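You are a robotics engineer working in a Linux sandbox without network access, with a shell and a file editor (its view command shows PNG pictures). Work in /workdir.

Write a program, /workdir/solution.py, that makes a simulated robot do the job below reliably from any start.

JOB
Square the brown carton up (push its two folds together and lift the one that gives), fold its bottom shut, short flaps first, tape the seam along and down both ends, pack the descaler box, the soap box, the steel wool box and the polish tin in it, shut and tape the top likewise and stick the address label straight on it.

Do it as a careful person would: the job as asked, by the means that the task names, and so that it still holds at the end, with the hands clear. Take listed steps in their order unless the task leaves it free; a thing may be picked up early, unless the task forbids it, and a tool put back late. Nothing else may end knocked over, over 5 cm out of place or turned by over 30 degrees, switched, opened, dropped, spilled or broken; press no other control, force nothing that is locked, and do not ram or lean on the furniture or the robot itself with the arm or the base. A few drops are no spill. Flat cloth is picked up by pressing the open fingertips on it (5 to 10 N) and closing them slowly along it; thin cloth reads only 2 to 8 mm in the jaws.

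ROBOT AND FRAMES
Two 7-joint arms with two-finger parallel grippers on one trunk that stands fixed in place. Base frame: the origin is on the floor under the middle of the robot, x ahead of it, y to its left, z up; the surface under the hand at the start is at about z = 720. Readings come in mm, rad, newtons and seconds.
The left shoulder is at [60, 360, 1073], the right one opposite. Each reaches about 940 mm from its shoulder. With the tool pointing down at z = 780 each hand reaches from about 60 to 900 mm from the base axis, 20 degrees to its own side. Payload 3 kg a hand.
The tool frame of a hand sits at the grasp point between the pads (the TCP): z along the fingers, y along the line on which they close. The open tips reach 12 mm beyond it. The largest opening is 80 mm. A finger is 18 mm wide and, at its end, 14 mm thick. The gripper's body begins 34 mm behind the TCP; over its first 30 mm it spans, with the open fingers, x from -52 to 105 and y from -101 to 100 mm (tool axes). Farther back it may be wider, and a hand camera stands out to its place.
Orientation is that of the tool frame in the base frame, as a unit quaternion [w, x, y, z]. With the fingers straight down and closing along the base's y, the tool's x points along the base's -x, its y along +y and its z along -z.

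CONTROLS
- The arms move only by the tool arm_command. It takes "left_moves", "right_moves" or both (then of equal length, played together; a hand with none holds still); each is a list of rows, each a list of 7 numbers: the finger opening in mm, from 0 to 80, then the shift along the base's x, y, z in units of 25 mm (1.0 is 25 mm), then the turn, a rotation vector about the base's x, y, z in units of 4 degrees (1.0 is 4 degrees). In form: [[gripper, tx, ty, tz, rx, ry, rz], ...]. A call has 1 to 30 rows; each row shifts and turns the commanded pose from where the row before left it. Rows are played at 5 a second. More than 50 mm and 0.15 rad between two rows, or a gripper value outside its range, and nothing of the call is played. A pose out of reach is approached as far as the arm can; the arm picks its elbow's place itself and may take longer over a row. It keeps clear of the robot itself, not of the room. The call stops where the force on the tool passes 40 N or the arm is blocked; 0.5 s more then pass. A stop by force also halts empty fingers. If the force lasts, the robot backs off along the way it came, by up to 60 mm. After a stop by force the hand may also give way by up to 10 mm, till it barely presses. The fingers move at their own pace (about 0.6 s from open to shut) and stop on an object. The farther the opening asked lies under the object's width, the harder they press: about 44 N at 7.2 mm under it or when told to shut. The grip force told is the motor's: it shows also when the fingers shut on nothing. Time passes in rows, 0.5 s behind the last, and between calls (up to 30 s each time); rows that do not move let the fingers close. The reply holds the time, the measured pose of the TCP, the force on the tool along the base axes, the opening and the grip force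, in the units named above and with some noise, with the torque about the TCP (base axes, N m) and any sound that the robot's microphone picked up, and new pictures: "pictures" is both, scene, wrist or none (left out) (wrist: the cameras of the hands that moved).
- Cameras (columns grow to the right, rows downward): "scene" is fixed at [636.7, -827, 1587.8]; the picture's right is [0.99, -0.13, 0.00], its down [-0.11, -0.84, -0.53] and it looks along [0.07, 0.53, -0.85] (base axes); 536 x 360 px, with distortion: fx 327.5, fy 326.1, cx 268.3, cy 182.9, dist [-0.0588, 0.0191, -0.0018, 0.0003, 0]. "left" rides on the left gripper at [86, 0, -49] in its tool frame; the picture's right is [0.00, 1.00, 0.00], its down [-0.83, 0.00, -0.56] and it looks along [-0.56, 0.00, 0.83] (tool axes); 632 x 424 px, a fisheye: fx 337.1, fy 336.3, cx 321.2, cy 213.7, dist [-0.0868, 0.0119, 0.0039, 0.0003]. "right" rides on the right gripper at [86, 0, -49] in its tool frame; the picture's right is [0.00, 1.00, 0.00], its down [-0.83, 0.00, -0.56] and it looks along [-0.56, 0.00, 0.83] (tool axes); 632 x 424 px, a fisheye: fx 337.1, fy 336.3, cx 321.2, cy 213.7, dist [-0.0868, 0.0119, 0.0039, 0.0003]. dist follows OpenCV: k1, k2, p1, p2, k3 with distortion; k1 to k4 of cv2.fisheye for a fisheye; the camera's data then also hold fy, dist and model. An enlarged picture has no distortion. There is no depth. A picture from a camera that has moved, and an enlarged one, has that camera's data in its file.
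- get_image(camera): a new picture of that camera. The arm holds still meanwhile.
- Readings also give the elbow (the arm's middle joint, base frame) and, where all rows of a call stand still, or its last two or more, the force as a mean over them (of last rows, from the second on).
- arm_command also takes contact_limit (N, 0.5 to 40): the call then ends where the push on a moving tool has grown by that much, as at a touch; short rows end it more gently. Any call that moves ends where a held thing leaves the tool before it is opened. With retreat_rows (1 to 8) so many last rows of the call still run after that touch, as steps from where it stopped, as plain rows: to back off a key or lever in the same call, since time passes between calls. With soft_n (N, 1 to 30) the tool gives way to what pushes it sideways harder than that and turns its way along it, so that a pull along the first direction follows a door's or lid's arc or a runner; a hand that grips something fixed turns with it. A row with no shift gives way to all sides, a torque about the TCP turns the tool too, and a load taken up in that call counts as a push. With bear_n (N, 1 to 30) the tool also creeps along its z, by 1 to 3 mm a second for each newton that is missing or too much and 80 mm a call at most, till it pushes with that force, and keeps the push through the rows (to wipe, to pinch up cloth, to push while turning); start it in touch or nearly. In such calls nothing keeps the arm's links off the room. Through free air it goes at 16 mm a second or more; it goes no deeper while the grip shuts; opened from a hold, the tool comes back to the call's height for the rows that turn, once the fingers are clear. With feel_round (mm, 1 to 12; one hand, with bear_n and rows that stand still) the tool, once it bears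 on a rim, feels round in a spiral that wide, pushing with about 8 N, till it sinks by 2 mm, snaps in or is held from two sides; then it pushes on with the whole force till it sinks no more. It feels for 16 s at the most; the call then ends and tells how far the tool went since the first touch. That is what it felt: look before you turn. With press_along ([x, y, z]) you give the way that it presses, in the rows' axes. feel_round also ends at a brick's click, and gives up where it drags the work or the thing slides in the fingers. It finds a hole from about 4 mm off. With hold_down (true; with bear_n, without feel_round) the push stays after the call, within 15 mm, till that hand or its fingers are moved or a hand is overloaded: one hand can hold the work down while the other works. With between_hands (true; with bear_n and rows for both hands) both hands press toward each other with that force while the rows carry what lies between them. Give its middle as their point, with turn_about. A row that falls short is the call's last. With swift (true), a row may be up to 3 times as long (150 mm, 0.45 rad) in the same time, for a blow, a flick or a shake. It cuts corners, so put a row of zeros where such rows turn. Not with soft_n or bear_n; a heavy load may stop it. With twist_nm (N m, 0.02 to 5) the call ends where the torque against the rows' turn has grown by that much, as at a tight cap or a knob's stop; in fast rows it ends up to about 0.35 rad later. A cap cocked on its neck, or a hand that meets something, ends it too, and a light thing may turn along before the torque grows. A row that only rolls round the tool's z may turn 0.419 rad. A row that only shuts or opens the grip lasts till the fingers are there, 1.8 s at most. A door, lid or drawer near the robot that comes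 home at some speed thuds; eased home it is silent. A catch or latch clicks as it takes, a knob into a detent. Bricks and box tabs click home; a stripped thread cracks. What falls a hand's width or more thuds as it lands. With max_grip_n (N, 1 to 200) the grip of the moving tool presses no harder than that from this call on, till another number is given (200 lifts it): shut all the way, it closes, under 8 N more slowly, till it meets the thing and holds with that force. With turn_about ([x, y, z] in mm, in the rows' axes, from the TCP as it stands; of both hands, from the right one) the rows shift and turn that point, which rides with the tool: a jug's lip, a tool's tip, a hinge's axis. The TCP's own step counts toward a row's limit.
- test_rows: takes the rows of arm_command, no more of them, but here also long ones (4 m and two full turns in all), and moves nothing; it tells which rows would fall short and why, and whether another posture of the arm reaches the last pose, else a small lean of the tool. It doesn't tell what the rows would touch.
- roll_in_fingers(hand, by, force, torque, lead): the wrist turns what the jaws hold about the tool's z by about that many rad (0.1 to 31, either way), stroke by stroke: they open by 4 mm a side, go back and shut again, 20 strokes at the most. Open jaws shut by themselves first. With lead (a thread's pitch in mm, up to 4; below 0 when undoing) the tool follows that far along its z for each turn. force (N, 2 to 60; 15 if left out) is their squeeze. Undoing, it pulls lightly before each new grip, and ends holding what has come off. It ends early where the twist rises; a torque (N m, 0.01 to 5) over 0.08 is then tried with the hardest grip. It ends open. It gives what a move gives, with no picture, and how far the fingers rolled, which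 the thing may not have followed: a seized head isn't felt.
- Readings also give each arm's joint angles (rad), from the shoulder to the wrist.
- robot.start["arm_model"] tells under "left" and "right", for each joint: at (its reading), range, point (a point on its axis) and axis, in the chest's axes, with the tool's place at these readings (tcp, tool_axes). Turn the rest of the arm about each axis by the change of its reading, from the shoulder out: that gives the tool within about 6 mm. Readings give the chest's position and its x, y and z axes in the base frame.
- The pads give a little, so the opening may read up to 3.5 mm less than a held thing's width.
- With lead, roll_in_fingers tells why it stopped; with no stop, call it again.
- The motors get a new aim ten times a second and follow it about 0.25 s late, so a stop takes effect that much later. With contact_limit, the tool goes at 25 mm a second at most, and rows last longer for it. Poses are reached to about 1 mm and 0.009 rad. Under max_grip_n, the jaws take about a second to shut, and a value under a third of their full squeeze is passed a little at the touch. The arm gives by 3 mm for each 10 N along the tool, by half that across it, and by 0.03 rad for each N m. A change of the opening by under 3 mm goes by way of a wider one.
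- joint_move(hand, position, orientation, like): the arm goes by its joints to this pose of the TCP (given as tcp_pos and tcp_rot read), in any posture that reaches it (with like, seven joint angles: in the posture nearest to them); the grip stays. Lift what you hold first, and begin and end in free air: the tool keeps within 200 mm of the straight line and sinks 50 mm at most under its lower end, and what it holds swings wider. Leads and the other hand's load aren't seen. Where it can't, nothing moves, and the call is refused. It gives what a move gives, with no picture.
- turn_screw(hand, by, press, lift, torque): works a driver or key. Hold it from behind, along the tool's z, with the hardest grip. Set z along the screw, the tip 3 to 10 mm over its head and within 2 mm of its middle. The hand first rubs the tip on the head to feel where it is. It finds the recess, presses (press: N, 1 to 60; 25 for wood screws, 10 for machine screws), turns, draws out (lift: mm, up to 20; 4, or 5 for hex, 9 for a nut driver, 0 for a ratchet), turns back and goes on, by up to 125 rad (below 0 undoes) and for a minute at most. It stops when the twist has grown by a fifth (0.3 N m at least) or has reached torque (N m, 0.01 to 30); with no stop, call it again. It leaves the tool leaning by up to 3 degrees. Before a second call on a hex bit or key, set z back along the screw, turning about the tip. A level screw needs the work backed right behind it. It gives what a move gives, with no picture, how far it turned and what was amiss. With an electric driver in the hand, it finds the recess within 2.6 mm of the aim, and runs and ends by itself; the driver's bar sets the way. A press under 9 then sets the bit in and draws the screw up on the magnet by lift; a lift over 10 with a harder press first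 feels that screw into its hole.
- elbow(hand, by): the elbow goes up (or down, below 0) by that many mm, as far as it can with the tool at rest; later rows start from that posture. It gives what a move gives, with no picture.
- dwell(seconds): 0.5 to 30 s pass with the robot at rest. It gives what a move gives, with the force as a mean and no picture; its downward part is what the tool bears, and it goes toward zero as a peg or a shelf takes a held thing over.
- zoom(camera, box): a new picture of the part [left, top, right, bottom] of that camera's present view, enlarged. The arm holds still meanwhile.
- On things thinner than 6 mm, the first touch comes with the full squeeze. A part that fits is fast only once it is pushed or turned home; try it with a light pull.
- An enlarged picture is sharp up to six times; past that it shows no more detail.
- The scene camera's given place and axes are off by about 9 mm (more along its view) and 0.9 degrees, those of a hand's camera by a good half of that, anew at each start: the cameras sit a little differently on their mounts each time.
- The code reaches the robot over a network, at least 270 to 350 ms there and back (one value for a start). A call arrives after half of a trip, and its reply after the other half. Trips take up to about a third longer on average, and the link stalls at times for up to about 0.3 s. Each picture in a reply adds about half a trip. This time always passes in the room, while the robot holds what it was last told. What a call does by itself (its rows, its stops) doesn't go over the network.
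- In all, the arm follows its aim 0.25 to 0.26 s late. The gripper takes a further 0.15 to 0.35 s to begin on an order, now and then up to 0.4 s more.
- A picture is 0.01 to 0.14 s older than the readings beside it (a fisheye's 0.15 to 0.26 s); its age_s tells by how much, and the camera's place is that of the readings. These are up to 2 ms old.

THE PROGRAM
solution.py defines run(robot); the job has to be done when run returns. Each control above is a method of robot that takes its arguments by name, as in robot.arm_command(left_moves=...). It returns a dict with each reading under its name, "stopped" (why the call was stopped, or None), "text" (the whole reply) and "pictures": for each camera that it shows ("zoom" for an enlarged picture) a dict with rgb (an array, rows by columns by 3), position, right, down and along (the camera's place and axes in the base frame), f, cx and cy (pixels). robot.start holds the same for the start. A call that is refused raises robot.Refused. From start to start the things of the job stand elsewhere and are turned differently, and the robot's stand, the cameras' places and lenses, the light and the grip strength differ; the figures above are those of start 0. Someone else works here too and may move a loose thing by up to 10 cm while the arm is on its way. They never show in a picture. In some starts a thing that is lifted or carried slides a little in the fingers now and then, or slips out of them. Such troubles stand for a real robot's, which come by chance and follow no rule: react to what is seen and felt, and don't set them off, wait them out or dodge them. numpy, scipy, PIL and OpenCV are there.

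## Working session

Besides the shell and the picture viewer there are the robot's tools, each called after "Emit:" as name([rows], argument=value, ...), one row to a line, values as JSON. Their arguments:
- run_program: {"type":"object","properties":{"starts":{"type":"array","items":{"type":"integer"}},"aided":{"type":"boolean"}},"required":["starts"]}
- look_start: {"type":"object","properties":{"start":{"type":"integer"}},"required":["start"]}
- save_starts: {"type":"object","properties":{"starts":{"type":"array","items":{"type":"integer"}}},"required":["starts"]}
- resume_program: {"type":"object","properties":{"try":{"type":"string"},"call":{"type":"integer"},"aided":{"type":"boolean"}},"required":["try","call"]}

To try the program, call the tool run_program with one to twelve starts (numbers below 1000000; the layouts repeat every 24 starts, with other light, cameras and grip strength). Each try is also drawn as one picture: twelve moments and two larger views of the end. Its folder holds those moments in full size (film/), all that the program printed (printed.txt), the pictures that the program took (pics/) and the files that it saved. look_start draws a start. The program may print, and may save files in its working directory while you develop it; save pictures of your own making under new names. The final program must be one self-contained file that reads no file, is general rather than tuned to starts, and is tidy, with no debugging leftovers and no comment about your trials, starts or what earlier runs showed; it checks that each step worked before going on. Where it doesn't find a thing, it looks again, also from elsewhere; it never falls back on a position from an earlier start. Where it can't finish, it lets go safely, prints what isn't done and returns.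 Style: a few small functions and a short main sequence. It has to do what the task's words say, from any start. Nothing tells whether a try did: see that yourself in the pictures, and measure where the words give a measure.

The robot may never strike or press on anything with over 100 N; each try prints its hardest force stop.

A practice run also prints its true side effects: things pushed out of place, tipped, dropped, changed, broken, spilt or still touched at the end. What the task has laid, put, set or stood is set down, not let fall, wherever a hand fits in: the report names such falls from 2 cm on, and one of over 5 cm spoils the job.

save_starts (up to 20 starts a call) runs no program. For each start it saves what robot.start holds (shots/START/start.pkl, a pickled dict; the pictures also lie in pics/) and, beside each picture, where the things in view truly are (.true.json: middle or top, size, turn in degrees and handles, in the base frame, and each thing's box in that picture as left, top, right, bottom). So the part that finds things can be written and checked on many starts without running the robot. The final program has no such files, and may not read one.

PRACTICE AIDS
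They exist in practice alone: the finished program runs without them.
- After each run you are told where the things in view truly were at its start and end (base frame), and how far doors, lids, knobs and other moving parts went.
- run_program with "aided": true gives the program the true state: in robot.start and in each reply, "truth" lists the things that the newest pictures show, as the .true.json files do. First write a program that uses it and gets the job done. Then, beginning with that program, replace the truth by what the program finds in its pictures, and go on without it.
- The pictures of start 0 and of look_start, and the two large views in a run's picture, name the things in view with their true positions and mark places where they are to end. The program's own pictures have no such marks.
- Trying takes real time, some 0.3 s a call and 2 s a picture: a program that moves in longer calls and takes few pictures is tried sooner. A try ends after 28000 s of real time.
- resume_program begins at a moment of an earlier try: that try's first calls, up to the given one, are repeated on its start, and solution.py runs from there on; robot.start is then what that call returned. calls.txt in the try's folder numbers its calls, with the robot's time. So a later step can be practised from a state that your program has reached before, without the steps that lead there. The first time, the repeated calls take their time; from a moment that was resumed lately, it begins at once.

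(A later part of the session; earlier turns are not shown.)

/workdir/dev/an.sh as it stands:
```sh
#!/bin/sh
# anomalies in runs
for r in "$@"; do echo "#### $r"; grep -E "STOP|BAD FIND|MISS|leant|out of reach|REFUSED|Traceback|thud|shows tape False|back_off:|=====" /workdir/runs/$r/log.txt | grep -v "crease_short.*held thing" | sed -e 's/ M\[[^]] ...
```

Emit:
run_program(starts=[122,123,124,126,127,128,129,131,132,137], aided=true)

```text
start 122: the program ran to its end; ended at 481 s after 172 calls; force stops 0; side effects: none; picture: runs/079_start122/film.png
truly, at the start (base frame, mm): brown carton middle [691.0, -282.0, 722.0], turned -92.0 degrees; descaler box middle [725.0, 60.0, 751.0], turned 4.0 degrees; brown carton inside top [647.0, -280.0, 808.0], turned -92.0 degrees; soap box middle [616.0, 52.0, 742.0], turned 4.0 degrees; steel wool box middle [732.0, -32.0, 747.0], turned 4.0 degrees; polish tin middle [622.0, -40.0, 741.0], turned -86.0 degrees; address label middle [860.0, 22.0, 795.0], turned -71.0 degrees; brown carton front bottom flap middle [598.0, -278.0, 722.0], turned to 0.0 degrees (shut 90.0, open 0.0); brown carton back bottom flap middle [591.0, -448.0, 732.0], turned to 0.0 degrees (shut 90.0, open 0.0); brown carton left bottom flap middle [603.0, -243.0, 729.0], turned to 0.0 degrees (shut 90.0, open 0.0); brown carton right bottom flap middle [593.0, -483.0, 725.0], turned to -0.0 degrees (shut 90.0, open 0.0); brown carton back wall middle [685.0, -452.0, 732.0], turned to 178.0 degrees (shut 90.0, open 0.0); brown carton left wall middle [693.0, -247.0, 729.0], turned to 2.0 degrees (shut 90.0, open 0.0); brown carton right wall middle [683.0, -487.0, 725.0], turned to 2.0 degrees (shut 90.0, open 0.0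); grey board middle [674.0, 11.0, 723.0], turned -86.0 degrees; brown carton left top flap middle [783.0, -251.0, 729.0], turned to 0.0 degrees (shut 90.0, open 0.0)
truly, at the end (base frame, mm): brown carton middle [619.0, -378.0, 856.0], turned -1.0 degrees; descaler box middle [725.0, 60.0, 751.0], turned 4.0 degrees; brown carton inside top [621.0, -291.0, 901.0], turned -1.0 degrees; soap box middle [616.0, 52.0, 742.0], turned 4.0 degrees; steel wool box middle [732.0, -32.0, 747.0], turned 4.0 degrees; polish tin middle [622.0, -40.0, 741.0], turned -86.0 degrees; address label middle [860.0, 22.0, 795.0], turned -71.0 degrees; brown carton back bottom flap middle [628.0, -239.0, 933.0], turned to 53.5 degrees (shut 90.0, open 0.0); brown carton front bottom flap middle [620.0, -344.0, 933.0], turned to 53.0 degrees (shut 90.0, open 0.0); brown carton left bottom flap middle [545.0, -291.0, 901.0], turned to 93.1 degrees (shut 90.0, open 0.0); brown carton right bottom flap middle [703.0, -292.0, 901.0], turned to 92.8 degrees (shut 90.0, open 0.0); brown carton back wall middle [629.0, -205.0, 856.0], turned to 91.9 degrees (shut 90.0, open 0.0); brown carton left wall middle [502.0, -288.0, 856.0], turned to 88.1 degrees (shut 90.0, open 0.0); brown carton back top flap middle [629.0, -205.0, 763.0], turned to 1.0 degrees (shut 90.0, open 0.0); brown carton left top flap middle [502.0, -288.0, 767.0], turned to -0.0 degrees (shut 90.0, open 0.0); brown carton front top flap middle [619.0, -378.0, 763.0], turned to 0.0 degrees (shut 90.0, open 0.0)
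truly, parts that move: brown carton front bottom flap turns from 90 (shut) to 0 (open) degrees: 0 at the start, 0 to 90.4 on the way, 53 at the end; brown carton back bottom flap turns from 90 (shut) to 0 (open) degrees: 0 at the start, -3 to 90.5 on the way, 53.5 at the end; brown carton left bottom flap turns from 90 (shut) to 0 (open) degrees: 0 at the start, 0 to 158.3 on the way, 93.1 at the end; brown carton right bottom flap turns from 90 (shut) to 0 (open) degrees: -0 at the start, -0.2 to 157.2 on the way, 92.8 at the end; brown carton back wall turns from 90 (shut) to 0 (open) degrees: 178 at the start, 47.8 to 178 on the way, 91.9 at the end; brown carton left wall turns from 90 (shut) to 0 (open) degrees: 2 at the start, 2 to 132.2 on the way, 88.1 at the end; brown carton right wall turns from 90 (shut) to 0 (open) degrees: 2 at the start, 2 to 132.2 on the way, 87.7 at the end; brown carton left top flap turns from 90 (shut) to 0 (open) degrees: 0 at the start, 0 to 0 on the way, -0 at the end
Stopped: the tape gun was not found. Not done: tape the bottom, turn the carton over, pack the goods, fold the top shut, tape the top, stick the label on

start 123: the program ran to its end; ended at 639 s after 271 calls; force stops 0; side effects: none; picture: runs/079_start123/film.png
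truly, at the start (base frame, mm): brown carton middle [711.0, -297.0, 722.0], turned -75.0 degrees; descaler box middle [702.0, 74.0, 751.0], turned 78.0 degrees; brown carton inside top [668.0, -309.0, 808.0], turned -75.0 degrees; soap box middle [678.0, -33.0, 742.0], turned 78.0 degrees; steel wool box middle [792.0, 54.0, 747.0], turned 78.0 degrees; polish tin middle [768.0, -53.0, 741.0], turned -12.0 degrees; address label middle [907.0, 71.0, 795.0], turned -84.0 degrees; brown carton front bottom flap middle [620.0, -322.0, 722.0], turned to 0.0 degrees (shut 90.0, open 0.0); brown carton left bottom flap middle [615.0, -288.0, 729.0], turned to 0.0 degrees (shut 90.0, open 0.0); brown carton back bottom flap middle [666.0, -486.0, 732.0], turned to 0.0 degrees (shut 90.0, open 0.0); brown carton left wall middle [701.0, -264.0, 729.0], turned to 2.0 degrees (shut 90.0, open 0.0); brown carton back wall middle [756.0, -461.0, 732.0], turned to 178.0 degrees (shut 90.0, open 0.0); brown carton left top flap middle [788.0, -240.0, 729.0], turned to 0.0 degrees (shut 90.0, open 0.0); brown carton front top flap middle [801.0, -272.0, 722.0], turned to 0.0 degrees (shut 90.0, open 0.0)
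truly, at the end (base frame, mm): brown carton middle [628.0, -405.0, 856.0], turned 3.0 degrees; descaler box middle [702.0, 74.0, 751.0], turned 78.0 degrees; brown carton inside top [624.0, -319.0, 901.0], turned 3.0 degrees; soap box middle [678.0, -33.0, 742.0], turned 78.0 degrees; steel wool box middle [792.0, 54.0, 747.0], turned 78.0 degrees; polish tin middle [768.0, -53.0, 741.0], turned -12.0 degrees; address label middle [907.0, 71.0, 795.0], turned -84.0 degrees; brown carton back bottom flap middle [627.0, -266.0, 933.0], turned to 53.5 degrees (shut 90.0, open 0.0); brown carton back wall middle [625.0, -232.0, 856.0], turned to 91.8 degrees (shut 90.0, open 0.0); brown carton left bottom flap middle [548.0, -323.0, 901.0], turned to 92.6 degrees (shut 90.0, open 0.0); brown carton right bottom flap middle [705.0, -314.0, 901.0], turned to 92.4 degrees (shut 90.0, open 0.0); brown carton left wall middle [505.0, -324.0, 856.0], turned to 88.2 degrees (shut 90.0, open 0.0); brown carton front bottom flap middle [629.0, -413.0, 950.0], turned to -9.8 degrees (shut 90.0, open 0.0); brown carton right wall middle [749.0, -313.0, 856.0], turned to 88.2 degrees (shut 90.0, open 0.0); brown carton back top flap middle [625.0, -232.0, 763.0], turned to 1.0 degrees (shut 90.0, open 0.0); brown carton left top flap middle [505.0, -324.0, 767.0], turned to 0.0 degrees (shut 90.0, open 0.0)
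truly, parts that move: brown carton front bottom flap turns from 90 (shut) to 0 (open) degrees: 0 at the start, -44.9 to 90.4 on the way, -9.8 at the end; brown carton left bottom flap turns from 90 (shut) to 0 (open) degrees: 0 at the start, 0 to 154.7 on the way, 92.6 at the end; brown carton back bottom flap turns from 90 (shut) to 0 (open) degrees: 0 at the start, -3.1 to 90.5 on the way, 53.5 at the end; brown carton left wall turns from 90 (shut) to 0 (open) degrees: 2 at the start, 2 to 132.8 on the way, 88.2 at the end; brown carton back wall turns from 90 (shut) to 0 (open) degrees: 178 at the start, 47.2 to 178 on the way, 91.8 at the end; brown carton left top flap turns from 90 (shut) to 0 (open) degrees: 0 at the start, 0 to 0 on the way, 0 at the end; brown carton front top flap turns from 90 (shut) to 0 (open) degrees: 0 at the start, 0 to 2.6 on the way, 2.5 at the end; brown carton back top flap turns from 90 (shut) to 0 (open) degrees: 0 at the start, -1.8 to 1.2 on the way, 1 at the end
Stopped: the tape does not take. Not done: tape the bottom, turn the carton over, pack the goods, fold the top shut, tape the top, stick the label on

start 124: the program ran to its end; ended at 617 s after 260 calls; force stops 0; side effects: none; picture: runs/079_start124/film.png
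truly, at the start (base frame, mm): brown carton middle [667.0, -359.0, 722.0], turned -89.0 degrees; descaler box middle [725.0, -41.0, 751.0], turned 4.0 degrees; brown carton inside top [622.0, -361.0, 808.0], turned -89.0 degrees; soap box middle [615.0, -49.0, 742.0], turned 4.0 degrees; steel wool box middle [732.0, -132.0, 747.0], turned 4.0 degrees; polish tin middle [622.0, -141.0, 741.0], turned -86.0 degrees; address label middle [874.0, -74.0, 795.0], turned -97.0 degrees; brown carton front bottom flap middle [573.0, -362.0, 722.0], turned to 0.0 degrees (shut 90.0, open 0.0); brown carton left bottom flap middle [576.0, -327.0, 729.0], turned to 0.0 degrees (shut 90.0, open 0.0); brown carton back bottom flap middle [577.0, -532.0, 732.0], turned to 0.0 degrees (shut 90.0, open 0.0); brown carton right bottom flap middle [582.0, -567.0, 725.0], turned to -0.0 degrees (shut 90.0, open 0.0); brown carton left wall middle [666.0, -324.0, 729.0], turned to 2.0 degrees (shut 90.0, open 0.0); brown carton back wall middle [671.0, -529.0, 732.0], turned to 178.0 degrees (shut 90.0, open 0.0)
truly, at the end (base frame, mm): brown carton middle [627.0, -255.0, 772.0], turned -1.0 degrees; descaler box middle [725.0, -41.0, 751.0], turned 4.0 degrees; soap box middle [615.0, -49.0, 742.0], turned 4.0 degrees; steel wool box middle [704.0, -207.0, 744.0], turned 27.0 degrees; polish tin middle [627.0, -385.0, 739.0], turned -177.0 degrees; address label middle [874.0, -74.0, 795.0], turned -97.0 degrees; brown carton back top flap middle [629.0, -429.0, 866.0], turned to -0.0 degrees (shut 90.0, open 0.0); brown carton left top flap middle [516.0, -339.0, 861.0], turned to 12.2 degrees (shut 90.0, open 0.0); brown carton back wall middle [629.0, -429.0, 772.0],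 turned to 92.2 degrees (shut 90.0, open 0.0); brown carton right top flap middle [751.0, -345.0, 862.0], turned to -1.5 degrees (shut 90.0, open 0.0); blue tape gun middle [729.0, -789.0, 749.0], turned 22.0 degrees; brown carton front top flap middle [627.0, -255.0, 866.0], turned to 0.0 degrees (shut 90.0, open 0.0); brown carton left wall middle [506.0, -339.0, 772.0], turned to 87.8 degrees (shut 90.0, open 0.0); brown carton back bottom flap middle [630.0, -386.0, 722.0], turned to 90.1 degrees (shut 90.0, open 0.0); orange t-shirt middle [678.0, 215.0, 751.0]; brown carton right wall middle [750.0, -345.0, 772.0], turned to 87.8 degrees (shut 90.0, open 0.0)
truly, parts that move: brown carton front bottom flap turns from 90 (shut) to 0 (open) degrees: 0 at the start, 0 to 90.4 on the way, 90.3 at the end; brown carton left bottom flap turns from 90 (shut) to 0 (open) degrees: 0 at the start, 0 to 157.3 on the way, 90 at the end; brown carton back bottom flap turns from 90 (shut) to 0 (open) degrees: 0 at the start, -3 to 90.3 on the way, 90.1 at the end; brown carton right bottom flap turns from 90 (shut) to 0 (open) degrees: -0 at the start, -0 to 157.3 on the way, 90 at the end; brown carton left wall turns from 90 (shut) to 0 (open) degrees: 2 at the start, 2 to 132.3 on the way, 87.8 at the end; brown carton back wall turns from 90 (shut) to 0 (open) degrees: 178 at the start, 47.7 to 178 on the way, 92.2 at the end; brown carton left top flap turns from 90 (shut) to 0 (open) degrees: 0 at the start, 0 to 28.6 on the way, 12.2 at the end; brown carton front top flap turns from 90 (shut) to 0 (open) degrees: 0 at the start, 0 to 2.3 on the way, 0 at the end
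Stopped: there is no room to take hold of the steel wool box. Not done: pack the goods, fold the top shut, tape the top, stick the label on

start 126: the program ran to its end; ended at 1068 s after 463 calls; force stops 0; side effects: none; picture: runs/079_start126/film.png
truly, at the start (base frame, mm): brown carton middle [747.0, -272.0, 722.0], turned -97.0 degrees; descaler box middle [701.0, -45.0, 751.0], turned -98.0 degrees; brown carton inside top [702.0, -267.0, 808.0], turned -97.0 degrees; soap box middle [717.0, 64.0, 742.0], turned -98.0 degrees; steel wool box middle [610.0, -31.0, 747.0], turned -98.0 degrees; polish tin middle [626.0, 78.0, 741.0], turned 172.0 degrees; address label middle [852.0, 66.0, 795.0], turned -94.0 degrees; brown carton front bottom flap middle [654.0, -261.0, 722.0], turned to 0.0 degrees (shut 90.0, open 0.0); brown carton left bottom flap middle [662.0, -227.0, 729.0], turned to 0.0 degrees (shut 90.0, open 0.0); brown carton back bottom flap middle [634.0, -430.0, 732.0], turned to 0.0 degrees (shut 90.0, open 0.0); brown carton right bottom flap middle [633.0, -466.0, 725.0], turned to -0.0 degrees (shut 90.0, open 0.0); brown carton left wall middle [751.0, -238.0, 729.0], turned to 2.0 degrees (shut 90.0, open 0.0); brown carton back wall middle [727.0, -441.0, 732.0], turned to 178.0 degrees (shut 90.0, open 0.0); grey board middle [664.0, 16.0, 723.0], turned 172.0 degrees; brown carton left top flap middle [840.0, -248.0, 729.0], turned to 0.0 degrees (shut 90.0, open 0.0); brown carton front top flap middle [840.0, -283.0, 722.0], turned to 0.0 degrees (shut 90.0, open 0.0)
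truly, at the end (base frame, mm): brown carton middle [629.0, -238.0, 772.0], turned -1.0 degrees; descaler box middle [629.0, -292.0, 780.0], turned -92.0 degrees; soap box middle [632.0, -290.0, 739.0], turned -92.0 degrees; steel wool box middle [717.0, -291.0, 748.0], turned -82.0 degrees; polish tin middle [625.0, -370.0, 739.0], turned 20.0 degrees; address label middle [617.0, -282.0, 825.0], turned -91.0 degrees; brown carton back top flap middle [633.0, -369.0, 823.0], turned to 90.0 degrees (shut 90.0, open 0.0); brown carton back wall middle [632.0, -412.0, 772.0], turned to 92.2 degrees (shut 90.0, open 0.0); blue tape gun middle [714.0, -680.0, 749.0], turned 20.0 degrees; brown carton left top flap middle [552.0, -323.0, 817.0], turned to 92.5 degrees (shut 90.0, open 0.0); orange t-shirt middle [678.0, 315.0, 751.0]; brown carton right top flap middle [709.0, -328.0, 819.0], turned to 89.9 degrees (shut 90.0, open 0.0); brown carton front top flap middle [628.0, -282.0, 823.0], turned to 90.2 degrees (shut 90.0, open 0.0); brown carton left wall middle [509.0, -323.0, 772.0], turned to 87.8 degrees (shut 90.0, open 0.0); brown carton back bottom flap middle [633.0, -369.0, 722.0], turned to 90.0 degrees (shut 90.0, open 0.0); brown carton right wall middle [752.0, -327.0, 772.0], turned to 87.8 degrees (shut 90.0, open 0.0)
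truly, parts that move: brown carton front bottom flap turns from 90 (shut) to 0 (open) degrees: 0 at the start, 0 to 90.4 on the way, 90 at the end; brown carton left bottom flap turns from 90 (shut) to 0 (open) degrees: 0 at the start, 0 to 157.3 on the way, 89.7 at the end; brown carton back bottom flap turns from 90 (shut) to 0 (open) degrees: 0 at the start, -3 to 90.4 on the way, 90 at the end; brown carton right bottom flap turns from 90 (shut) to 0 (open) degrees: -0 at the start, -0 to 157.4 on the way, 89.8 at the end; brown carton left wall turns from 90 (shut) to 0 (open) degrees: 2 at the start, 2 to 133.2 on the way, 87.8 at the end; brown carton back wall turns from 90 (shut) to 0 (open) degrees: 178 at the start, 46.8 to 178 on the way, 92.2 at the end; brown carton left top flap turns from 90 (shut) to 0 (open) degrees: 0 at the start, 0 to 157.2 on the way, 92.5 at the end; brown carton front top flap turns from 90 (shut) to 0 (open) degrees: 0 at the start, -0.1 to 90.3 on the way, 90.2 at the end

start 127: the program ran to its end; ended at 475 s after 194 calls; force stops 0; side effects: none; picture: runs/079_start127/film.png
truly, at the start (base frame, mm): brown carton middle [705.0, -239.0, 722.0], turned -106.0 degrees; descaler box middle [736.0, 135.0, 751.0], turned -3.0 degrees; brown carton inside top [662.0, -227.0, 808.0], turned -106.0 degrees; soap box middle [627.0, 141.0, 742.0], turned -3.0 degrees; steel wool box middle [731.0, 43.0, 747.0], turned -3.0 degrees; polish tin middle [621.0, 50.0, 741.0], turned -93.0 degrees; address label middle [863.0, 94.0, 795.0], turned -87.0 degrees; brown carton back bottom flap middle [569.0, -377.0, 732.0], turned to 0.0 degrees (shut 90.0, open 0.0); brown carton front bottom flap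 middle [614.0, -214.0, 722.0], turned to 0.0 degrees (shut 90.0, open 0.0); brown carton left bottom flap middle [628.0, -181.0, 729.0], turned to 0.0 degrees (shut 90.0, open 0.0); grey board middle [679.0, 93.0, 723.0], turned -93.0 degrees; brown carton right bottom flap middle [563.0, -412.0, 725.0], turned to -0.0 degrees (shut 90.0, open 0.0); brown carton back wall middle [659.0, -403.0, 732.0], turned to 178.0 degrees (shut 90.0, open 0.0); brown carton left wall middle [714.0, -205.0, 729.0], turned to 2.0 degrees (shut 90.0, open 0.0); brown carton back top flap middle [749.0, -428.0, 732.0], turned to 0.0 degrees (shut 90.0, open 0.0); brown carton front top flap middle [795.0, -264.0, 722.0], turned to 0.0 degrees (shut 90.0, open 0.0)
truly, at the end (base frame, mm): brown carton middle [638.0, -406.0, 856.0], turned 5.0 degrees; descaler box middle [736.0, 135.0, 751.0], turned -3.0 degrees; brown carton inside top [631.0, -319.0, 901.0], turned 5.0 degrees; soap box middle [627.0, 141.0, 742.0], turned -3.0 degrees; steel wool box middle [731.0, 43.0, 747.0], turned -3.0 degrees; polish tin middle [621.0, 50.0, 741.0], turned -93.0 degrees; address label middle [863.0, 94.0, 795.0], turned -87.0 degrees; brown carton back bottom flap middle [634.0, -275.0, 907.0], turned to 90.0 degrees (shut 90.0, open 0.0); brown carton left bottom flap middle [556.0, -327.0, 901.0], turned to 93.5 degrees (shut 90.0, open 0.0); brown carton left top flap middle [512.0, -328.0, 767.0], turned to 0.0 degrees (shut 90.0, open 0.0); brown carton front bottom flap middle [634.0, -362.0, 907.0], turned to 89.9 degrees (shut 90.0, open 0.0); brown carton left wall middle [512.0, -328.0, 856.0], turned to 87.8 degrees (shut 90.0, open 0.0); brown carton right bottom flap middle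 [712.0, -311.0, 902.0], turned to 92.2 degrees (shut 90.0, open 0.0); brown carton back wall middle [630.0, -232.0, 856.0], turned to 92.2 degrees (shut 90.0, open 0.0); brown carton front top flap middle [638.0, -405.0, 763.0], turned to 1.0 degrees (shut 90.0, open 0.0); brown carton right wall middle [755.0, -309.0, 856.0], turned to 87.8 degrees (shut 90.0, open 0.0)
truly, parts that move: brown carton back bottom flap turns from 90 (shut) to 0 (open) degrees: 0 at the start, -3.1 to 90.4 on the way, 90 at the end; brown carton front bottom flap turns from 90 (shut) to 0 (open) degrees: 0 at the start, 0 to 90.4 on the way, 89.9 at the end; brown carton left bottom flap turns from 90 (shut) to 0 (open) degrees: 0 at the start, 0 to 156.3 on the way, 93.5 at the end; brown carton right bottom flap turns from 90 (shut) to 0 (open) degrees: -0 at the start, -0 to 154.1 on the way, 92.2 at the end; brown carton back wall turns from 90 (shut) to 0 (open) degrees: 178 at the start, 46.6 to 178 on the way, 92.2 at the end; brown carton left wall turns from 90 (shut) to 0 (open) degrees: 2 at the start, 2 to 133.4 on the way, 87.8 at the end; brown carton back top flap turns from 90 (shut) to 0 (open) degrees: 0 at the start, 0 to 1.6 on the way, 0.8 at the end; brown carton front top flap turns from 90 (shut) to 0 (open) degrees: 0 at the start, 0 to 2.1 on the way, 1 at the end
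Stopped: stopped in row 2 (right hand): the arm was blocked; the commanded pose is now the measured one. Not done: turn the carton over, pack the goods, fold the top shut, tape the top, stick the label on

start 128: the program ran to its end; ended at 1073 s after 456 calls; force stops 0; side effects: none; picture: runs/079_start128/film.png
truly, at the start (base frame, mm): brown carton middle [684.0, -276.0, 722.0], turned -67.0 degrees; descaler box middle [734.0, 75.0, 751.0], turned -5.0 degrees; brown carton inside top [643.0, -294.0, 808.0], turned -67.0 degrees; soap box middle [625.0, 84.0, 742.0], turned -5.0 degrees; steel wool box middle [727.0, -17.0, 747.0], turned -5.0 degrees; polish tin middle [617.0, -8.0, 741.0], turned -95.0 degrees; address label middle [864.0, 68.0, 795.0], turned -89.0 degrees; brown carton front bottom flap middle [597.0, -313.0, 722.0], turned to 0.0 degrees (shut 90.0, open 0.0); brown carton left bottom flap middle [587.0, -279.0, 729.0], turned to 0.0 degrees (shut 90.0, open 0.0); brown carton back bottom flap middle [664.0, -469.0, 732.0], turned to 0.0 degrees (shut 90.0, open 0.0); grey board middle [676.0, 34.0, 723.0], turned -95.0 degrees; orange t-shirt middle [678.0, 315.0, 751.0]; brown carton left wall middle [670.0, -244.0, 729.0], turned to 2.0 degrees (shut 90.0, open 0.0); brown carton back wall middle [750.0, -432.0, 732.0], turned to 178.0 degrees (shut 90.0, open 0.0); brown carton front top flap middle [770.0, -239.0, 722.0], turned to 0.0 degrees (shut 90.0, open 0.0); brown carton left top flap middle [753.0, -208.0, 729.0], turned to 0.0 degrees (shut 90.0, open 0.0)
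truly, at the end (base frame, mm): brown carton middle [633.0, -227.0, 772.0], turned -2.0 degrees; descaler box middle [638.0, -284.0, 780.0], turned 87.0 degrees; soap box middle [638.0, -278.0, 739.0], turned 88.0 degrees; steel wool box middle [724.0, -279.0, 748.0], turned 90.0 degrees; polish tin middle [632.0, -358.0, 739.0], turned 174.0 degrees; address label middle [625.0, -270.0, 825.0], turned -92.0 degrees; brown carton back top flap middle [635.0, -357.0, 823.0], turned to 90.0 degrees (shut 90.0, open 0.0); blue tape gun middle [717.0, -679.0, 749.0], turned 27.0 degrees; brown carton back wall middle [634.0, -400.0, 772.0], turned to 92.1 degrees (shut 90.0, open 0.0); orange t-shirt middle [678.0, 315.0, 751.0]; brown carton left top flap middle [555.0, -310.0, 818.0], turned to 92.0 degrees (shut 90.0, open 0.0); brown carton right top flap middle [712.0, -317.0, 819.0], turned to 89.9 degrees (shut 90.0, open 0.0); brown carton front top flap middle [632.0, -270.0, 823.0], turned to 90.2 degrees (shut 90.0, open 0.0); brown carton left wall middle [512.0, -310.0, 772.0], turned to 87.9 degrees (shut 90.0, open 0.0); brown carton back bottom flap middle [635.0, -357.0, 722.0], turned to 90.0 degrees (shut 90.0, open 0.0); brown carton right wall middle [755.0, -317.0, 772.0], turned to 87.9 degrees (shut 90.0, open 0.0)
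truly, parts that move: brown carton front bottom flap turns from 90 (shut) to 0 (open) degrees: 0 at the start, 0 to 90.4 on the way, 90 at the end; brown carton left bottom flap turns from 90 (shut) to 0 (open) degrees: 0 at the start, 0 to 156.5 on the way, 89.7 at the end; brown carton back bottom flap turns from 90 (shut) to 0 (open) degrees: 0 at the start, -3.1 to 90.4 on the way, 90 at the end; brown carton left wall turns from 90 (shut) to 0 (open) degrees: 2 at the start, 2 to 133.8 on the way, 87.9 at the end; brown carton back wall turns from 90 (shut) to 0 (open) degrees: 178 at the start, 46.2 to 178 on the way, 92.1 at the end; brown carton front top flap turns from 90 (shut) to 0 (open) degrees: 0 at the start, -0.4 to 90.3 on the way, 90.2 at the end; brown carton left top flap turns from 90 (shut) to 0 (open) degrees: 0 at the start, 0 to 156.8 on the way, 92 at the end; brown carton back top flap turns from 90 (shut) to 0 (open) degrees: 0 at the start, -8.5 to 90.3 on the way, 90 at the end

start 129: the program ran to its end; ended at 479 s after 196 calls; force stops 0; side effects: none; picture: runs/079_start129/film.png
truly, at the start (base frame, mm): brown carton middle [755.0, -222.0, 722.0], turned -84.0 degrees; descaler box middle [737.0, 139.0, 751.0], turned -5.0 degrees; brown carton inside top [710.0, -227.0, 808.0], turned -84.0 degrees; soap box middle [627.0, 148.0, 742.0], turned -5.0 degrees; steel wool box middle [729.0, 48.0, 747.0], turned -5.0 degrees; polish tin middle [620.0, 56.0, 741.0], turned -95.0 degrees; address label middle [857.0, 102.0, 795.0], turned -89.0 degrees; grey board middle [678.0, 99.0, 723.0], turned -95.0 degrees; orange t-shirt middle [678.0, 365.0, 751.0]; brown carton front bottom flap middle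 [661.0, -232.0, 722.0], turned to 0.0 degrees (shut 90.0, open 0.0); brown carton left bottom flap middle [661.0, -197.0, 729.0], turned to 0.0 degrees (shut 90.0, open 0.0); brown carton back bottom flap middle [680.0, -401.0, 732.0], turned to 0.0 degrees (shut 90.0, open 0.0); wash basket middle [800.0, 355.0, 762.0], turned -90.0 degrees; brown carton left wall middle [751.0, -187.0, 729.0], turned to 2.0 degrees (shut 90.0, open 0.0); label feeder middle [883.0, 102.0, 757.0], turned -89.0 degrees; brown carton back wall middle [773.0, -391.0, 732.0], turned to 178.0 degrees (shut 90.0, open 0.0)
truly, at the end (base frame, mm): brown carton middle [635.0, -401.0, 856.0], turned 3.0 degrees; descaler box middle [737.0, 139.0, 751.0], turned -5.0 degrees; brown carton inside top [630.0, -314.0, 901.0], turned 3.0 degrees; soap box middle [627.0, 148.0, 742.0], turned -5.0 degrees; steel wool box middle [729.0, 48.0, 747.0], turned -5.0 degrees; polish tin middle [620.0, 56.0, 741.0], turned -95.0 degrees; address label middle [857.0, 102.0, 795.0], turned -89.0 degrees; brown carton back bottom flap middle [634.0, -270.0, 907.0], turned to 90.1 degrees (shut 90.0, open 0.0); brown carton left bottom flap middle [554.0, -320.0, 901.0], turned to 93.5 degrees (shut 90.0, open 0.0); brown carton front bottom flap middle [632.0, -358.0, 907.0], turned to 90.3 degrees (shut 90.0, open 0.0); brown carton left top flap middle [511.0, -321.0, 767.0], turned to 0.0 degrees (shut 90.0, open 0.0); brown carton right bottom flap middle [712.0, -308.0, 902.0], turned to 91.1 degrees (shut 90.0, open 0.0); brown carton left wall middle [511.0, -321.0, 856.0], turned to 87.8 degrees (shut 90.0, open 0.0); brown carton back wall middle [631.0, -227.0, 856.0], turned to 92.2 degrees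 (shut 90.0, open 0.0); brown carton front top flap middle [635.0, -400.0, 763.0], turned to 1.0 degrees (shut 90.0, open 0.0); brown carton right wall middle [755.0, -307.0, 856.0], turned to 87.8 degrees (shut 90.0, open 0.0)
truly, parts that move: brown carton front bottom flap turns from 90 (shut) to 0 (open) degrees: 0 at the start, 0 to 90.4 on the way, 90.3 at the end; brown carton left bottom flap turns from 90 (shut) to 0 (open) degrees: 0 at the start, 0 to 157.6 on the way, 93.5 at the end; brown carton back bottom flap turns from 90 (shut) to 0 (open) degrees: 0 at the start, -3.1 to 90.3 on the way, 90.1 at the end; brown carton left wall turns from 90 (shut) to 0 (open) degrees: 2 at the start, 2 to 132.5 on the way, 87.8 at the end; brown carton back wall turns from 90 (shut) to 0 (open) degrees: 178 at the start, 47.5 to 178 on the way, 92.2 at the end; brown carton back top flap turns from 90 (shut) to 0 (open) degrees: 0 at the start, 0 to 1.5 on the way, 0.9 at the end; brown carton front top flap turns from 90 (shut) to 0 (open) degrees: 0 at the start, 0 to 1.7 on the way, 1 at the end; brown carton left top flap turns from 90 (shut) to 0 (open) degrees: 0 at the start, 0 to 0 on the way, 0 at the end
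Stopped: stopped in row 2 (right hand): the arm was blocked; the commanded pose is now the measured one. Not done: turn the carton over, pack the goods, fold the top shut, tape the top, stick the label on

start 131: the program ran to its end; ended at 1103 s after 494 calls; force stops 0; side effects: none; picture: runs/079_start131/film.png
truly, at the start (base frame, mm): brown carton middle [716.0, -372.0, 722.0], turned -108.0 degrees; descaler box middle [741.0, -46.0, 751.0], turned 12.0 degrees; brown carton inside top [674.0, -358.0, 808.0], turned -108.0 degrees; soap box middle [633.0, -69.0, 742.0], turned 12.0 degrees; steel wool box middle [760.0, -137.0, 747.0], turned 12.0 degrees; polish tin middle [652.0, -159.0, 741.0], turned -78.0 degrees; address label middle [893.0, -43.0, 795.0], turned -113.0 degrees; orange t-shirt middle [678.0, 215.0, 751.0]; brown carton front bottom flap middle [627.0, -343.0, 722.0], turned to 0.0 degrees (shut 90.0, open 0.0); brown carton left bottom flap middle [641.0, -310.0, 729.0], turned to 0.0 degrees (shut 90.0, open 0.0); brown carton back bottom flap middle [574.0, -504.0, 732.0], turned to 0.0 degrees (shut 90.0, open 0.0); grey board middle [696.0, -102.0, 723.0], turned -78.0 degrees; brown carton right bottom flap middle [567.0, -539.0, 725.0], turned to -0.0 degrees (shut 90.0, open 0.0); wash basket middle [800.0, 205.0, 762.0], turned -90.0 degrees; brown carton left wall middle [727.0, -338.0, 729.0], turned to 2.0 degrees (shut 90.0, open 0.0); brown carton back wall middle [663.0, -533.0, 732.0], turned to 178.0 degrees (shut 90.0, open 0.0)
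truly, at the end (base frame, mm): brown carton middle [630.0, -232.0, 772.0], turned 3.0 degrees; descaler box middle [640.0, -283.0, 780.0], turned 93.0 degrees; brown carton inside top [635.0, -319.0, 728.0], turned 3.0 degrees; soap box middle [641.0, -285.0, 739.0], turned 93.0 degrees; steel wool box middle [727.0, -286.0, 748.0], turned 93.0 degrees; polish tin middle [641.0, -363.0, 739.0], turned -135.0 degrees; address label middle [625.0, -278.0, 825.0], turned -87.0 degrees; brown carton back top flap middle [643.0, -362.0, 823.0], turned to 90.0 degrees (shut 90.0, open 0.0); brown carton back wall middle [645.0, -406.0, 772.0], turned to 92.2 degrees (shut 90.0, open 0.0); brown carton left top flap middle [559.0, -321.0, 817.0], turned to 93.4 degrees (shut 90.0, open 0.0); blue tape gun middle [711.0, -745.0, 749.0], turned -1.0 degrees; orange t-shirt middle [678.0, 215.0, 751.0]; brown carton right top flap middle [716.0, -317.0, 819.0], turned to 89.9 degrees (shut 90.0, open 0.0); brown carton front top flap middle [632.0, -276.0, 823.0], turned to 90.2 degrees (shut 90.0, open 0.0); brown carton left wall middle [516.0, -325.0, 772.0], turned to 87.8 degrees (shut 90.0, open 0.0); brown carton back bottom flap middle [643.0, -362.0, 722.0], turned to 90.0 degrees (shut 90.0, open 0.0)
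truly, parts that move: brown carton front bottom flap turns from 90 (shut) to 0 (open) degrees: 0 at the start, 0 to 90.4 on the way, 90 at the end; brown carton left bottom flap turns from 90 (shut) to 0 (open) degrees: 0 at the start, 0 to 155.3 on the way, 89.7 at the end; brown carton back bottom flap turns from 90 (shut) to 0 (open) degrees: 0 at the start, -3 to 90.4 on the way, 90 at the end; brown carton right bottom flap turns from 90 (shut) to 0 (open) degrees: -0 at the start, -0.2 to 156.6 on the way, 89.7 at the end; brown carton left wall turns from 90 (shut) to 0 (open) degrees: 2 at the start, 2 to 133.3 on the way, 87.8 at the end; brown carton back wall turns from 90 (shut) to 0 (open) degrees: 178 at the start, 46.7 to 178 on the way, 92.2 at the end; brown carton left top flap turns from 90 (shut) to 0 (open) degrees: 0 at the start, 0 to 158.6 on the way, 93.4 at the end; brown carton front top flap turns from 90 (shut) to 0 (open) degrees: 0 at the start, -0.8 to 90.4 on the way, 90.2 at the end

start 132: the program ran to its end; ended at 1062 s after 461 calls; force stops 0; side effects: none; picture: runs/079_start132/film.png
truly, at the start (base frame, mm): brown carton middle [709.0, -298.0, 722.0], turned -89.0 degrees; descaler box middle [634.0, -58.0, 751.0], turned -170.0 degrees; brown carton inside top [665.0, -299.0, 808.0], turned -89.0 degrees; soap box middle [743.0, -40.0, 742.0], turned -170.0 degrees; steel wool box middle [619.0, 32.0, 747.0], turned -170.0 degrees; polish tin middle [727.0, 51.0, 741.0], turned 100.0 degrees; address label middle [872.0, 68.0, 795.0], turned -108.0 degrees; brown carton left bottom flap middle [619.0, -265.0, 729.0], turned to 0.0 degrees (shut 90.0, open 0.0); brown carton front bottom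 flap middle [615.0, -300.0, 722.0], turned to 0.0 degrees (shut 90.0, open 0.0); brown carton back bottom flap middle [618.0, -470.0, 732.0], turned to 0.0 degrees (shut 90.0, open 0.0); orange t-shirt middle [678.0, 315.0, 751.0]; grey board middle [681.0, -5.0, 723.0], turned 100.0 degrees; brown carton right bottom flap middle [623.0, -505.0, 725.0], turned to -0.0 degrees (shut 90.0, open 0.0); brown carton left wall middle [709.0, -263.0, 729.0], turned to 2.0 degrees (shut 90.0, open 0.0); brown carton back wall middle [712.0, -468.0, 732.0], turned to 178.0 degrees (shut 90.0, open 0.0); wash basket middle [800.0, 305.0, 762.0], turned -90.0 degrees
truly, at the end (base frame, mm): brown carton middle [639.0, -228.0, 772.0], turned -4.0 degrees; descaler box middle [642.0, -282.0, 780.0], turned -93.0 degrees; soap box middle [642.0, -278.0, 739.0], turned -93.0 degrees; steel wool box middle [727.0, -285.0, 748.0], turned -90.0 degrees; polish tin middle [633.0, -358.0, 739.0], turned 4.0 degrees; address label middle [630.0, -270.0, 825.0], turned -94.0 degrees; brown carton back top flap middle [637.0, -359.0, 823.0], turned to 90.0 degrees (shut 90.0, open 0.0); brown carton back wall middle [634.0, -402.0, 772.0], turned to 92.2 degrees (shut 90.0, open 0.0); blue tape gun middle [720.0, -690.0, 749.0], turned -9.0 degrees; orange t-shirt middle [678.0, 315.0, 751.0]; brown carton left top flap middle [558.0, -309.0, 816.0], turned to 93.7 degrees (shut 90.0, open 0.0); brown carton right top flap middle [715.0, -322.0, 819.0], turned to 89.9 degrees (shut 90.0, open 0.0); brown carton front top flap middle [636.0, -271.0, 823.0], turned to 90.2 degrees (shut 90.0, open 0.0); brown carton left wall middle [515.0, -308.0, 772.0], turned to 87.8 degrees (shut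 90.0, open 0.0); brown carton back bottom flap middle [637.0, -359.0, 722.0], turned to 90.0 degrees (shut 90.0, open 0.0); brown carton right wall middle [758.0, -323.0, 772.0], turned to 87.8 degrees (shut 90.0, open 0.0)
truly, parts that move: brown carton left bottom flap turns from 90 (shut) to 0 (open) degrees: 0 at the start, 0 to 155.9 on the way, 89.7 at the end; brown carton front bottom flap turns from 90 (shut) to 0 (open) degrees: 0 at the start, 0 to 90.4 on the way, 90 at the end; brown carton back bottom flap turns from 90 (shut) to 0 (open) degrees: 0 at the start, -3 to 90.4 on the way, 90 at the end; brown carton right bottom flap turns from 90 (shut) to 0 (open) degrees: -0 at the start, -0 to 155.5 on the way, 89.8 at the end; brown carton left wall turns from 90 (shut) to 0 (open) degrees: 2 at the start, 2 to 133.9 on the way, 87.8 at the end; brown carton back wall turns from 90 (shut) to 0 (open) degrees: 178 at the start, 46.1 to 178 on the way, 92.2 at the end; brown carton right wall turns from 90 (shut) to 0 (open) degrees: 2 at the start, 2 to 133.9 on the way, 87.8 at the end; brown carton left top flap turns from 90 (shut) to 0 (open) degrees: 0 at the start, 0 to 155.8 on the way, 93.7 at the end

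start 137: the program ran to its end; ended at 638 s after 266 calls; force stops 0; side effects: none; picture: runs/079_start137/film.png
truly, at the start (base frame, mm): brown carton middle [762.0, -387.0, 722.0], turned -116.0 degrees; descaler box middle [772.0, -13.0, 751.0], turned -2.0 degrees; brown carton inside top [722.0, -368.0, 808.0], turned -116.0 degrees; soap box middle [662.0, -8.0, 742.0], turned -2.0 degrees; steel wool box middle [768.0, -105.0, 747.0], turned -2.0 degrees; polish tin middle [659.0, -100.0, 741.0], turned -92.0 degrees; address label middle [902.0, -50.0, 795.0], turned -100.0 degrees; orange t-shirt middle [678.0, 215.0, 751.0]; grey board middle [715.0, -55.0, 723.0], turned -92.0 degrees; brown carton back bottom flap middle [603.0, -499.0, 732.0], turned to 0.0 degrees (shut 90.0, open 0.0); wash basket middle [800.0, 205.0, 762.0], turned -90.0 degrees; brown carton right bottom flap middle [592.0, -532.0, 725.0], turned to -0.0 degrees (shut 90.0, open 0.0); brown carton front bottom flap middle [677.0, -346.0, 722.0], turned to 0.0 degrees (shut 90.0, open 0.0); brown carton left bottom flap middle [696.0, -316.0, 729.0], turned to 0.0 degrees (shut 90.0, open 0.0); brown carton back wall middle [688.0, -540.0, 732.0], turned to 178.0 degrees (shut 90.0, open 0.0)
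truly, at the end (base frame, mm): brown carton middle [633.0, -392.0, 856.0], turned 2.0 degrees; descaler box middle [772.0, -13.0, 751.0], turned -2.0 degrees; brown carton inside top [630.0, -305.0, 901.0], turned 2.0 degrees; soap box middle [662.0, -8.0, 742.0], turned -2.0 degrees; steel wool box middle [768.0, -105.0, 747.0], turned -2.0 degrees; polish tin middle [659.0, -100.0, 741.0], turned -92.0 degrees; address label middle [902.0, -50.0, 795.0], turned -100.0 degrees; brown carton back bottom flap middle [634.0, -253.0, 933.0], turned to 53.5 degrees (shut 90.0, open 0.0); brown carton back wall middle [633.0, -218.0, 856.0], turned to 91.6 degrees (shut 90.0, open 0.0); brown carton left bottom flap middle [554.0, -308.0, 901.0], turned to 93.2 degrees (shut 90.0, open 0.0); brown carton right bottom flap middle [711.0, -302.0, 902.0], turned to 92.0 degrees (shut 90.0, open 0.0); brown carton front bottom flap middle [633.0, -397.0, 950.0], turned to -7.5 degrees (shut 90.0, open 0.0); brown carton left wall middle [511.0, -308.0, 856.0], turned to 88.4 degrees (shut 90.0, open 0.0); brown carton right wall middle [755.0, -301.0, 856.0], turned to 88.4 degrees (shut 90.0, open 0.0); brown carton back top flap middle [633.0, -219.0, 763.0], turned to 1.4 degrees (shut 90.0, open 0.0); brown carton left top flap middle [511.0, -308.0, 767.0], turned to 0.0 degrees (shut 90.0, open 0.0)
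truly, parts that move: brown carton back bottom flap turns from 90 (shut) to 0 (open) degrees: 0 at the start, -3 to 90.4 on the way, 53.5 at the end; brown carton right bottom flap turns from 90 (shut) to 0 (open) degrees: -0 at the start, -0 to 155.8 on the way, 92 at the end; brown carton front bottom flap turns from 90 (shut) to 0 (open) degrees: 0 at the start, -43.7 to 90.4 on the way, -7.5 at the end; brown carton left bottom flap turns from 90 (shut) to 0 (open) degrees: 0 at the start, 0 to 157 on the way, 93.2 at the end; brown carton back wall turns from 90 (shut) to 0 (open) degrees: 178 at the start, 47.1 to 178 on the way, 91.6 at the end; brown carton left wall turns from 90 (shut) to 0 (open) degrees: 2 at the start, 2 to 132.9 on the way, 88.4 at the end; brown carton left top flap turns from 90 (shut) to 0 (open) degrees: 0 at the start, 0 to 0 on the way, 0 at the end; brown carton back top flap turns from 90 (shut) to 0 (open) degrees: 0 at the start, -2.3 to 1.4 on the way, 1.4 at the end
Stopped: the tape does not take. Not done: tape the bottom, turn the carton over, pack the goods, fold the top shut, tape the top, stick the label on
```

```bash
cd /workdir; sh dev/an.sh $(cd runs; ls -d 079_*); tail -n 3 runs/079_*/printed.txt | grep -v '^$'
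```

```text
#### 079_start122
=0@ 19 
 BAD FIND
=1@ 66 =2@ 119 
146 362s tape_seam/lay_tape:1092 r[636,-366,1137] F[0,-1,0] g0.0 STOP row 7 (right hand): the held thing left the tool; the commanded pose is now the measured 
150 369s lay_tape/back_off:422 J r[560,-409,1080] F[0,0,0] g11.7 
 MISS find_gun the tape gun was not found
 MISS lay_tape the tape gun was not found

#### 079_start123
=0@ 19 =1@ 81 =2@ 132 
#### 079_start124
=0@ 19 =1@ 68 =2@ 120 =3@ 174 =4@ 196 
227 561s lower_in/find_open:782 r[662,-274,1043] F[-1,-1,0] g0.3 STOP row 9 (right hand): the held thing left the tool TXT [heard: thud]
 MISS find_open stopped in row 9 (right hand): the held thing left the tool; the commanded pose is now the measured one
 BAD FIND
232 569s pack_goods/back_off:422 J r[560,-268,1080] F[-1,1,1] g12.0 
 MISS plan_pick there is no room to take hold of the steel wool box

#### 079_start126
=0@ 19 =1@ 65 =2@ 117 =3@ 170 =4@ 192 =5@ 314 =6@ 359 =7@ 412 
#### 079_start127
=0@ 19 =1@ 73 =2@ 124 =3@ 179 
186 462s turn_over/pinch_leg:1130 r[472,-464,784] F[0,0,0] g32.4 STOP row 10 (right hand): the arm was blocked TXT [the right forearm leant on something, up to 18 N]
187 465s back_off/withdraw:414 r[472,-464,784] F[1,0,1] g44.5 TXT [the right forearm leant on something, up to 9 N]
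188 466s back_off/withdraw:416 r[468,-462,784] F[0,0,-1] g44.5 STOP row 2 (right hand): the arm was blocked TXT [the right forearm leant on something, up to 21 N]
189 468s withdraw:414 r[468,-462,784] F[-1,0,-1] g56.4 TXT [the right forearm leant on something, up to 11 N]
190 469s withdraw:416 r[465,-460,784] F[1,0,-1] g56.4 STOP row 2 (right hand): the arm was blocked TXT [the right forearm leant on something, up to 23 N]
191 471s withdraw:414 l[607,-318,923] F[0,-1,1] g12.1 TXT [the right forearm leant on something, up to 12 N]
192 473s withdraw:416 l[604,-283,951] F[0,0,0] g12.1 TXT [the right forearm leant on something, up to 20 N]
193 474s withdraw:418 l[605,-281,1020] F[0,0,-1] g12.1 TXT [the right forearm leant on something, up to 12 N]

#### 079_start128
=0@ 19 =1@ 72 =2@ 123 =3@ 176 =4@ 198 =5@ 306 =6@ 352 =7@ 405 
#### 079_start129
=0@ 19 
 BAD FIND
=1@ 66 =2@ 117 =3@ 170 
177 442s turn_over/pinch_leg:1130 r[467,-465,786] F[1,0,0] g32.2 STOP row 10 (right hand): the arm was blocked TXT [the right forearm leant on something, up to 28 N]
181 451s turn_over/back_off:422 J r[560,-467,1080] F[0,0,0] g44.1 
188 467s turn_over/pinch_leg:1130 r[468,-461,785] F[-1,0,0] g31.8 STOP row 10 (right hand): the arm was blocked TXT [the right forearm leant on something, up to 30 N]
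189 469s back_off/withdraw:414 r[468,-460,784] F[0,0,0] g44.0 TXT [the right forearm leant on something, up to 6 N]
190 470s back_off/withdraw:416 r[466,-460,785] F[0,0,0] g44.0 STOP row 2 (right hand): the arm was blocked TXT [the right forearm leant on something, up to 17 N]
191 472s withdraw:414 r[466,-460,784] F[0,-1,0] g56.2 TXT [the right forearm leant on something, up to 7 N]
192 473s withdraw:416 r[459,-459,785] F[0,-1,-1] g56.2 STOP row 2 (right hand): the arm was blocked TXT [the right forearm leant on something, up to 21 N]
193 475s withdraw:414 l[603,-316,924] F[0,0,0] g12.1 TXT [the right forearm leant on something, up to 14 N]
194 477s withdraw:416 l[602,-279,952] F[0,0,0] g12.1 TXT [the right forearm leant on something, up to 22 N]
195 478s withdraw:418 l[602,-281,1018] F[1,0,0] g12.1 TXT [the right forearm leant on something, up to 14 N]

#### 079_start131
=0@ 19 =1@ 68 =2@ 119 =3@ 174 =4@ 196 =5@ 344 =6@ 390 =7@ 443 
#### 079_start132
=0@ 19 =1@ 67 =2@ 119 =3@ 172 =4@ 194 
203 505s pack/carry_in:1346 r[729,51,990] F[0,1,0] g45.9 TXT [heard: thud]
204 506s lower_in/find_open:782 r[727,43,991] F[0,-2,0] g17.9 STOP row 2 (right hand): the held thing left the tool; the commanded pose is now the measured 
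 MISS find_open stopped in row 2 (right hand): the held thing left the tool; the commanded pose is now the measured one
 BAD FIND
209 512s pack_goods/back_off:422 J r[559,47,1080] F[0,0,0] g30.2 
224 547s carry_in/lower_in:1304 r[634,-356,757] F[-1,0,-1] g52.7 STOP row 8 (right hand): the arm was blocked (forearm on something outside) TXT [the right forearm leant on something, up to 
225 549s carry_in/lower_in:1307 r[632,-356,756] F[0,1,0] g61.8 TXT [the right forearm leant on something, up to 13 N]
226 554s carry_in/lower_in:1308 r[629,-314,1058] F[0,0,-1] g61.8 TXT [the right forearm leant on something, up to 5 N]
=5@ 311 =6@ 357 =7@ 410 
#### 079_start137
=0@ 19 =1@ 75 =2@ 127 
==> runs/079_start122/printed.txt <==
Stopped: the tape gun was not found. Not done: tape the bottom, turn the carton over, pack the goods, fold the top shut, tape the top, stick the label on
==> runs/079_start123/printed.txt <==
Stopped: the tape does not take. Not done: tape the bottom, turn the carton over, pack the goods, fold the top shut, tape the top, stick the label on
==> runs/079_start124/printed.txt <==
Stopped: there is no room to take hold of the steel wool box. Not done: pack the goods, fold the top shut, tape the top, stick the label on
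==> runs/079_start126/printed.txt <==
==> runs/079_start127/printed.txt <==
Stopped: stopped in row 2 (right hand): the arm was blocked; the commanded pose is now the measured one. Not done: turn the carton over, pack the goods, fold the top shut, tape the top, stick the label on
==> runs/079_start128/printed.txt <==
==> runs/079_start129/printed.txt <==
Stopped: stopped in row 2 (right hand): the arm was blocked; the commanded pose is now the measured one. Not done: turn the carton over, pack the goods, fold the top shut, tape the top, stick the label on
==> runs/079_start131/printed.txt <==
==> runs/079_start132/printed.txt <==
==> runs/079_start137/printed.txt <==
Stopped: the tape does not take. Not done: tape the bottom, turn the carton over, pack the goods, fold the top shut, tape the top, stick the label on
```

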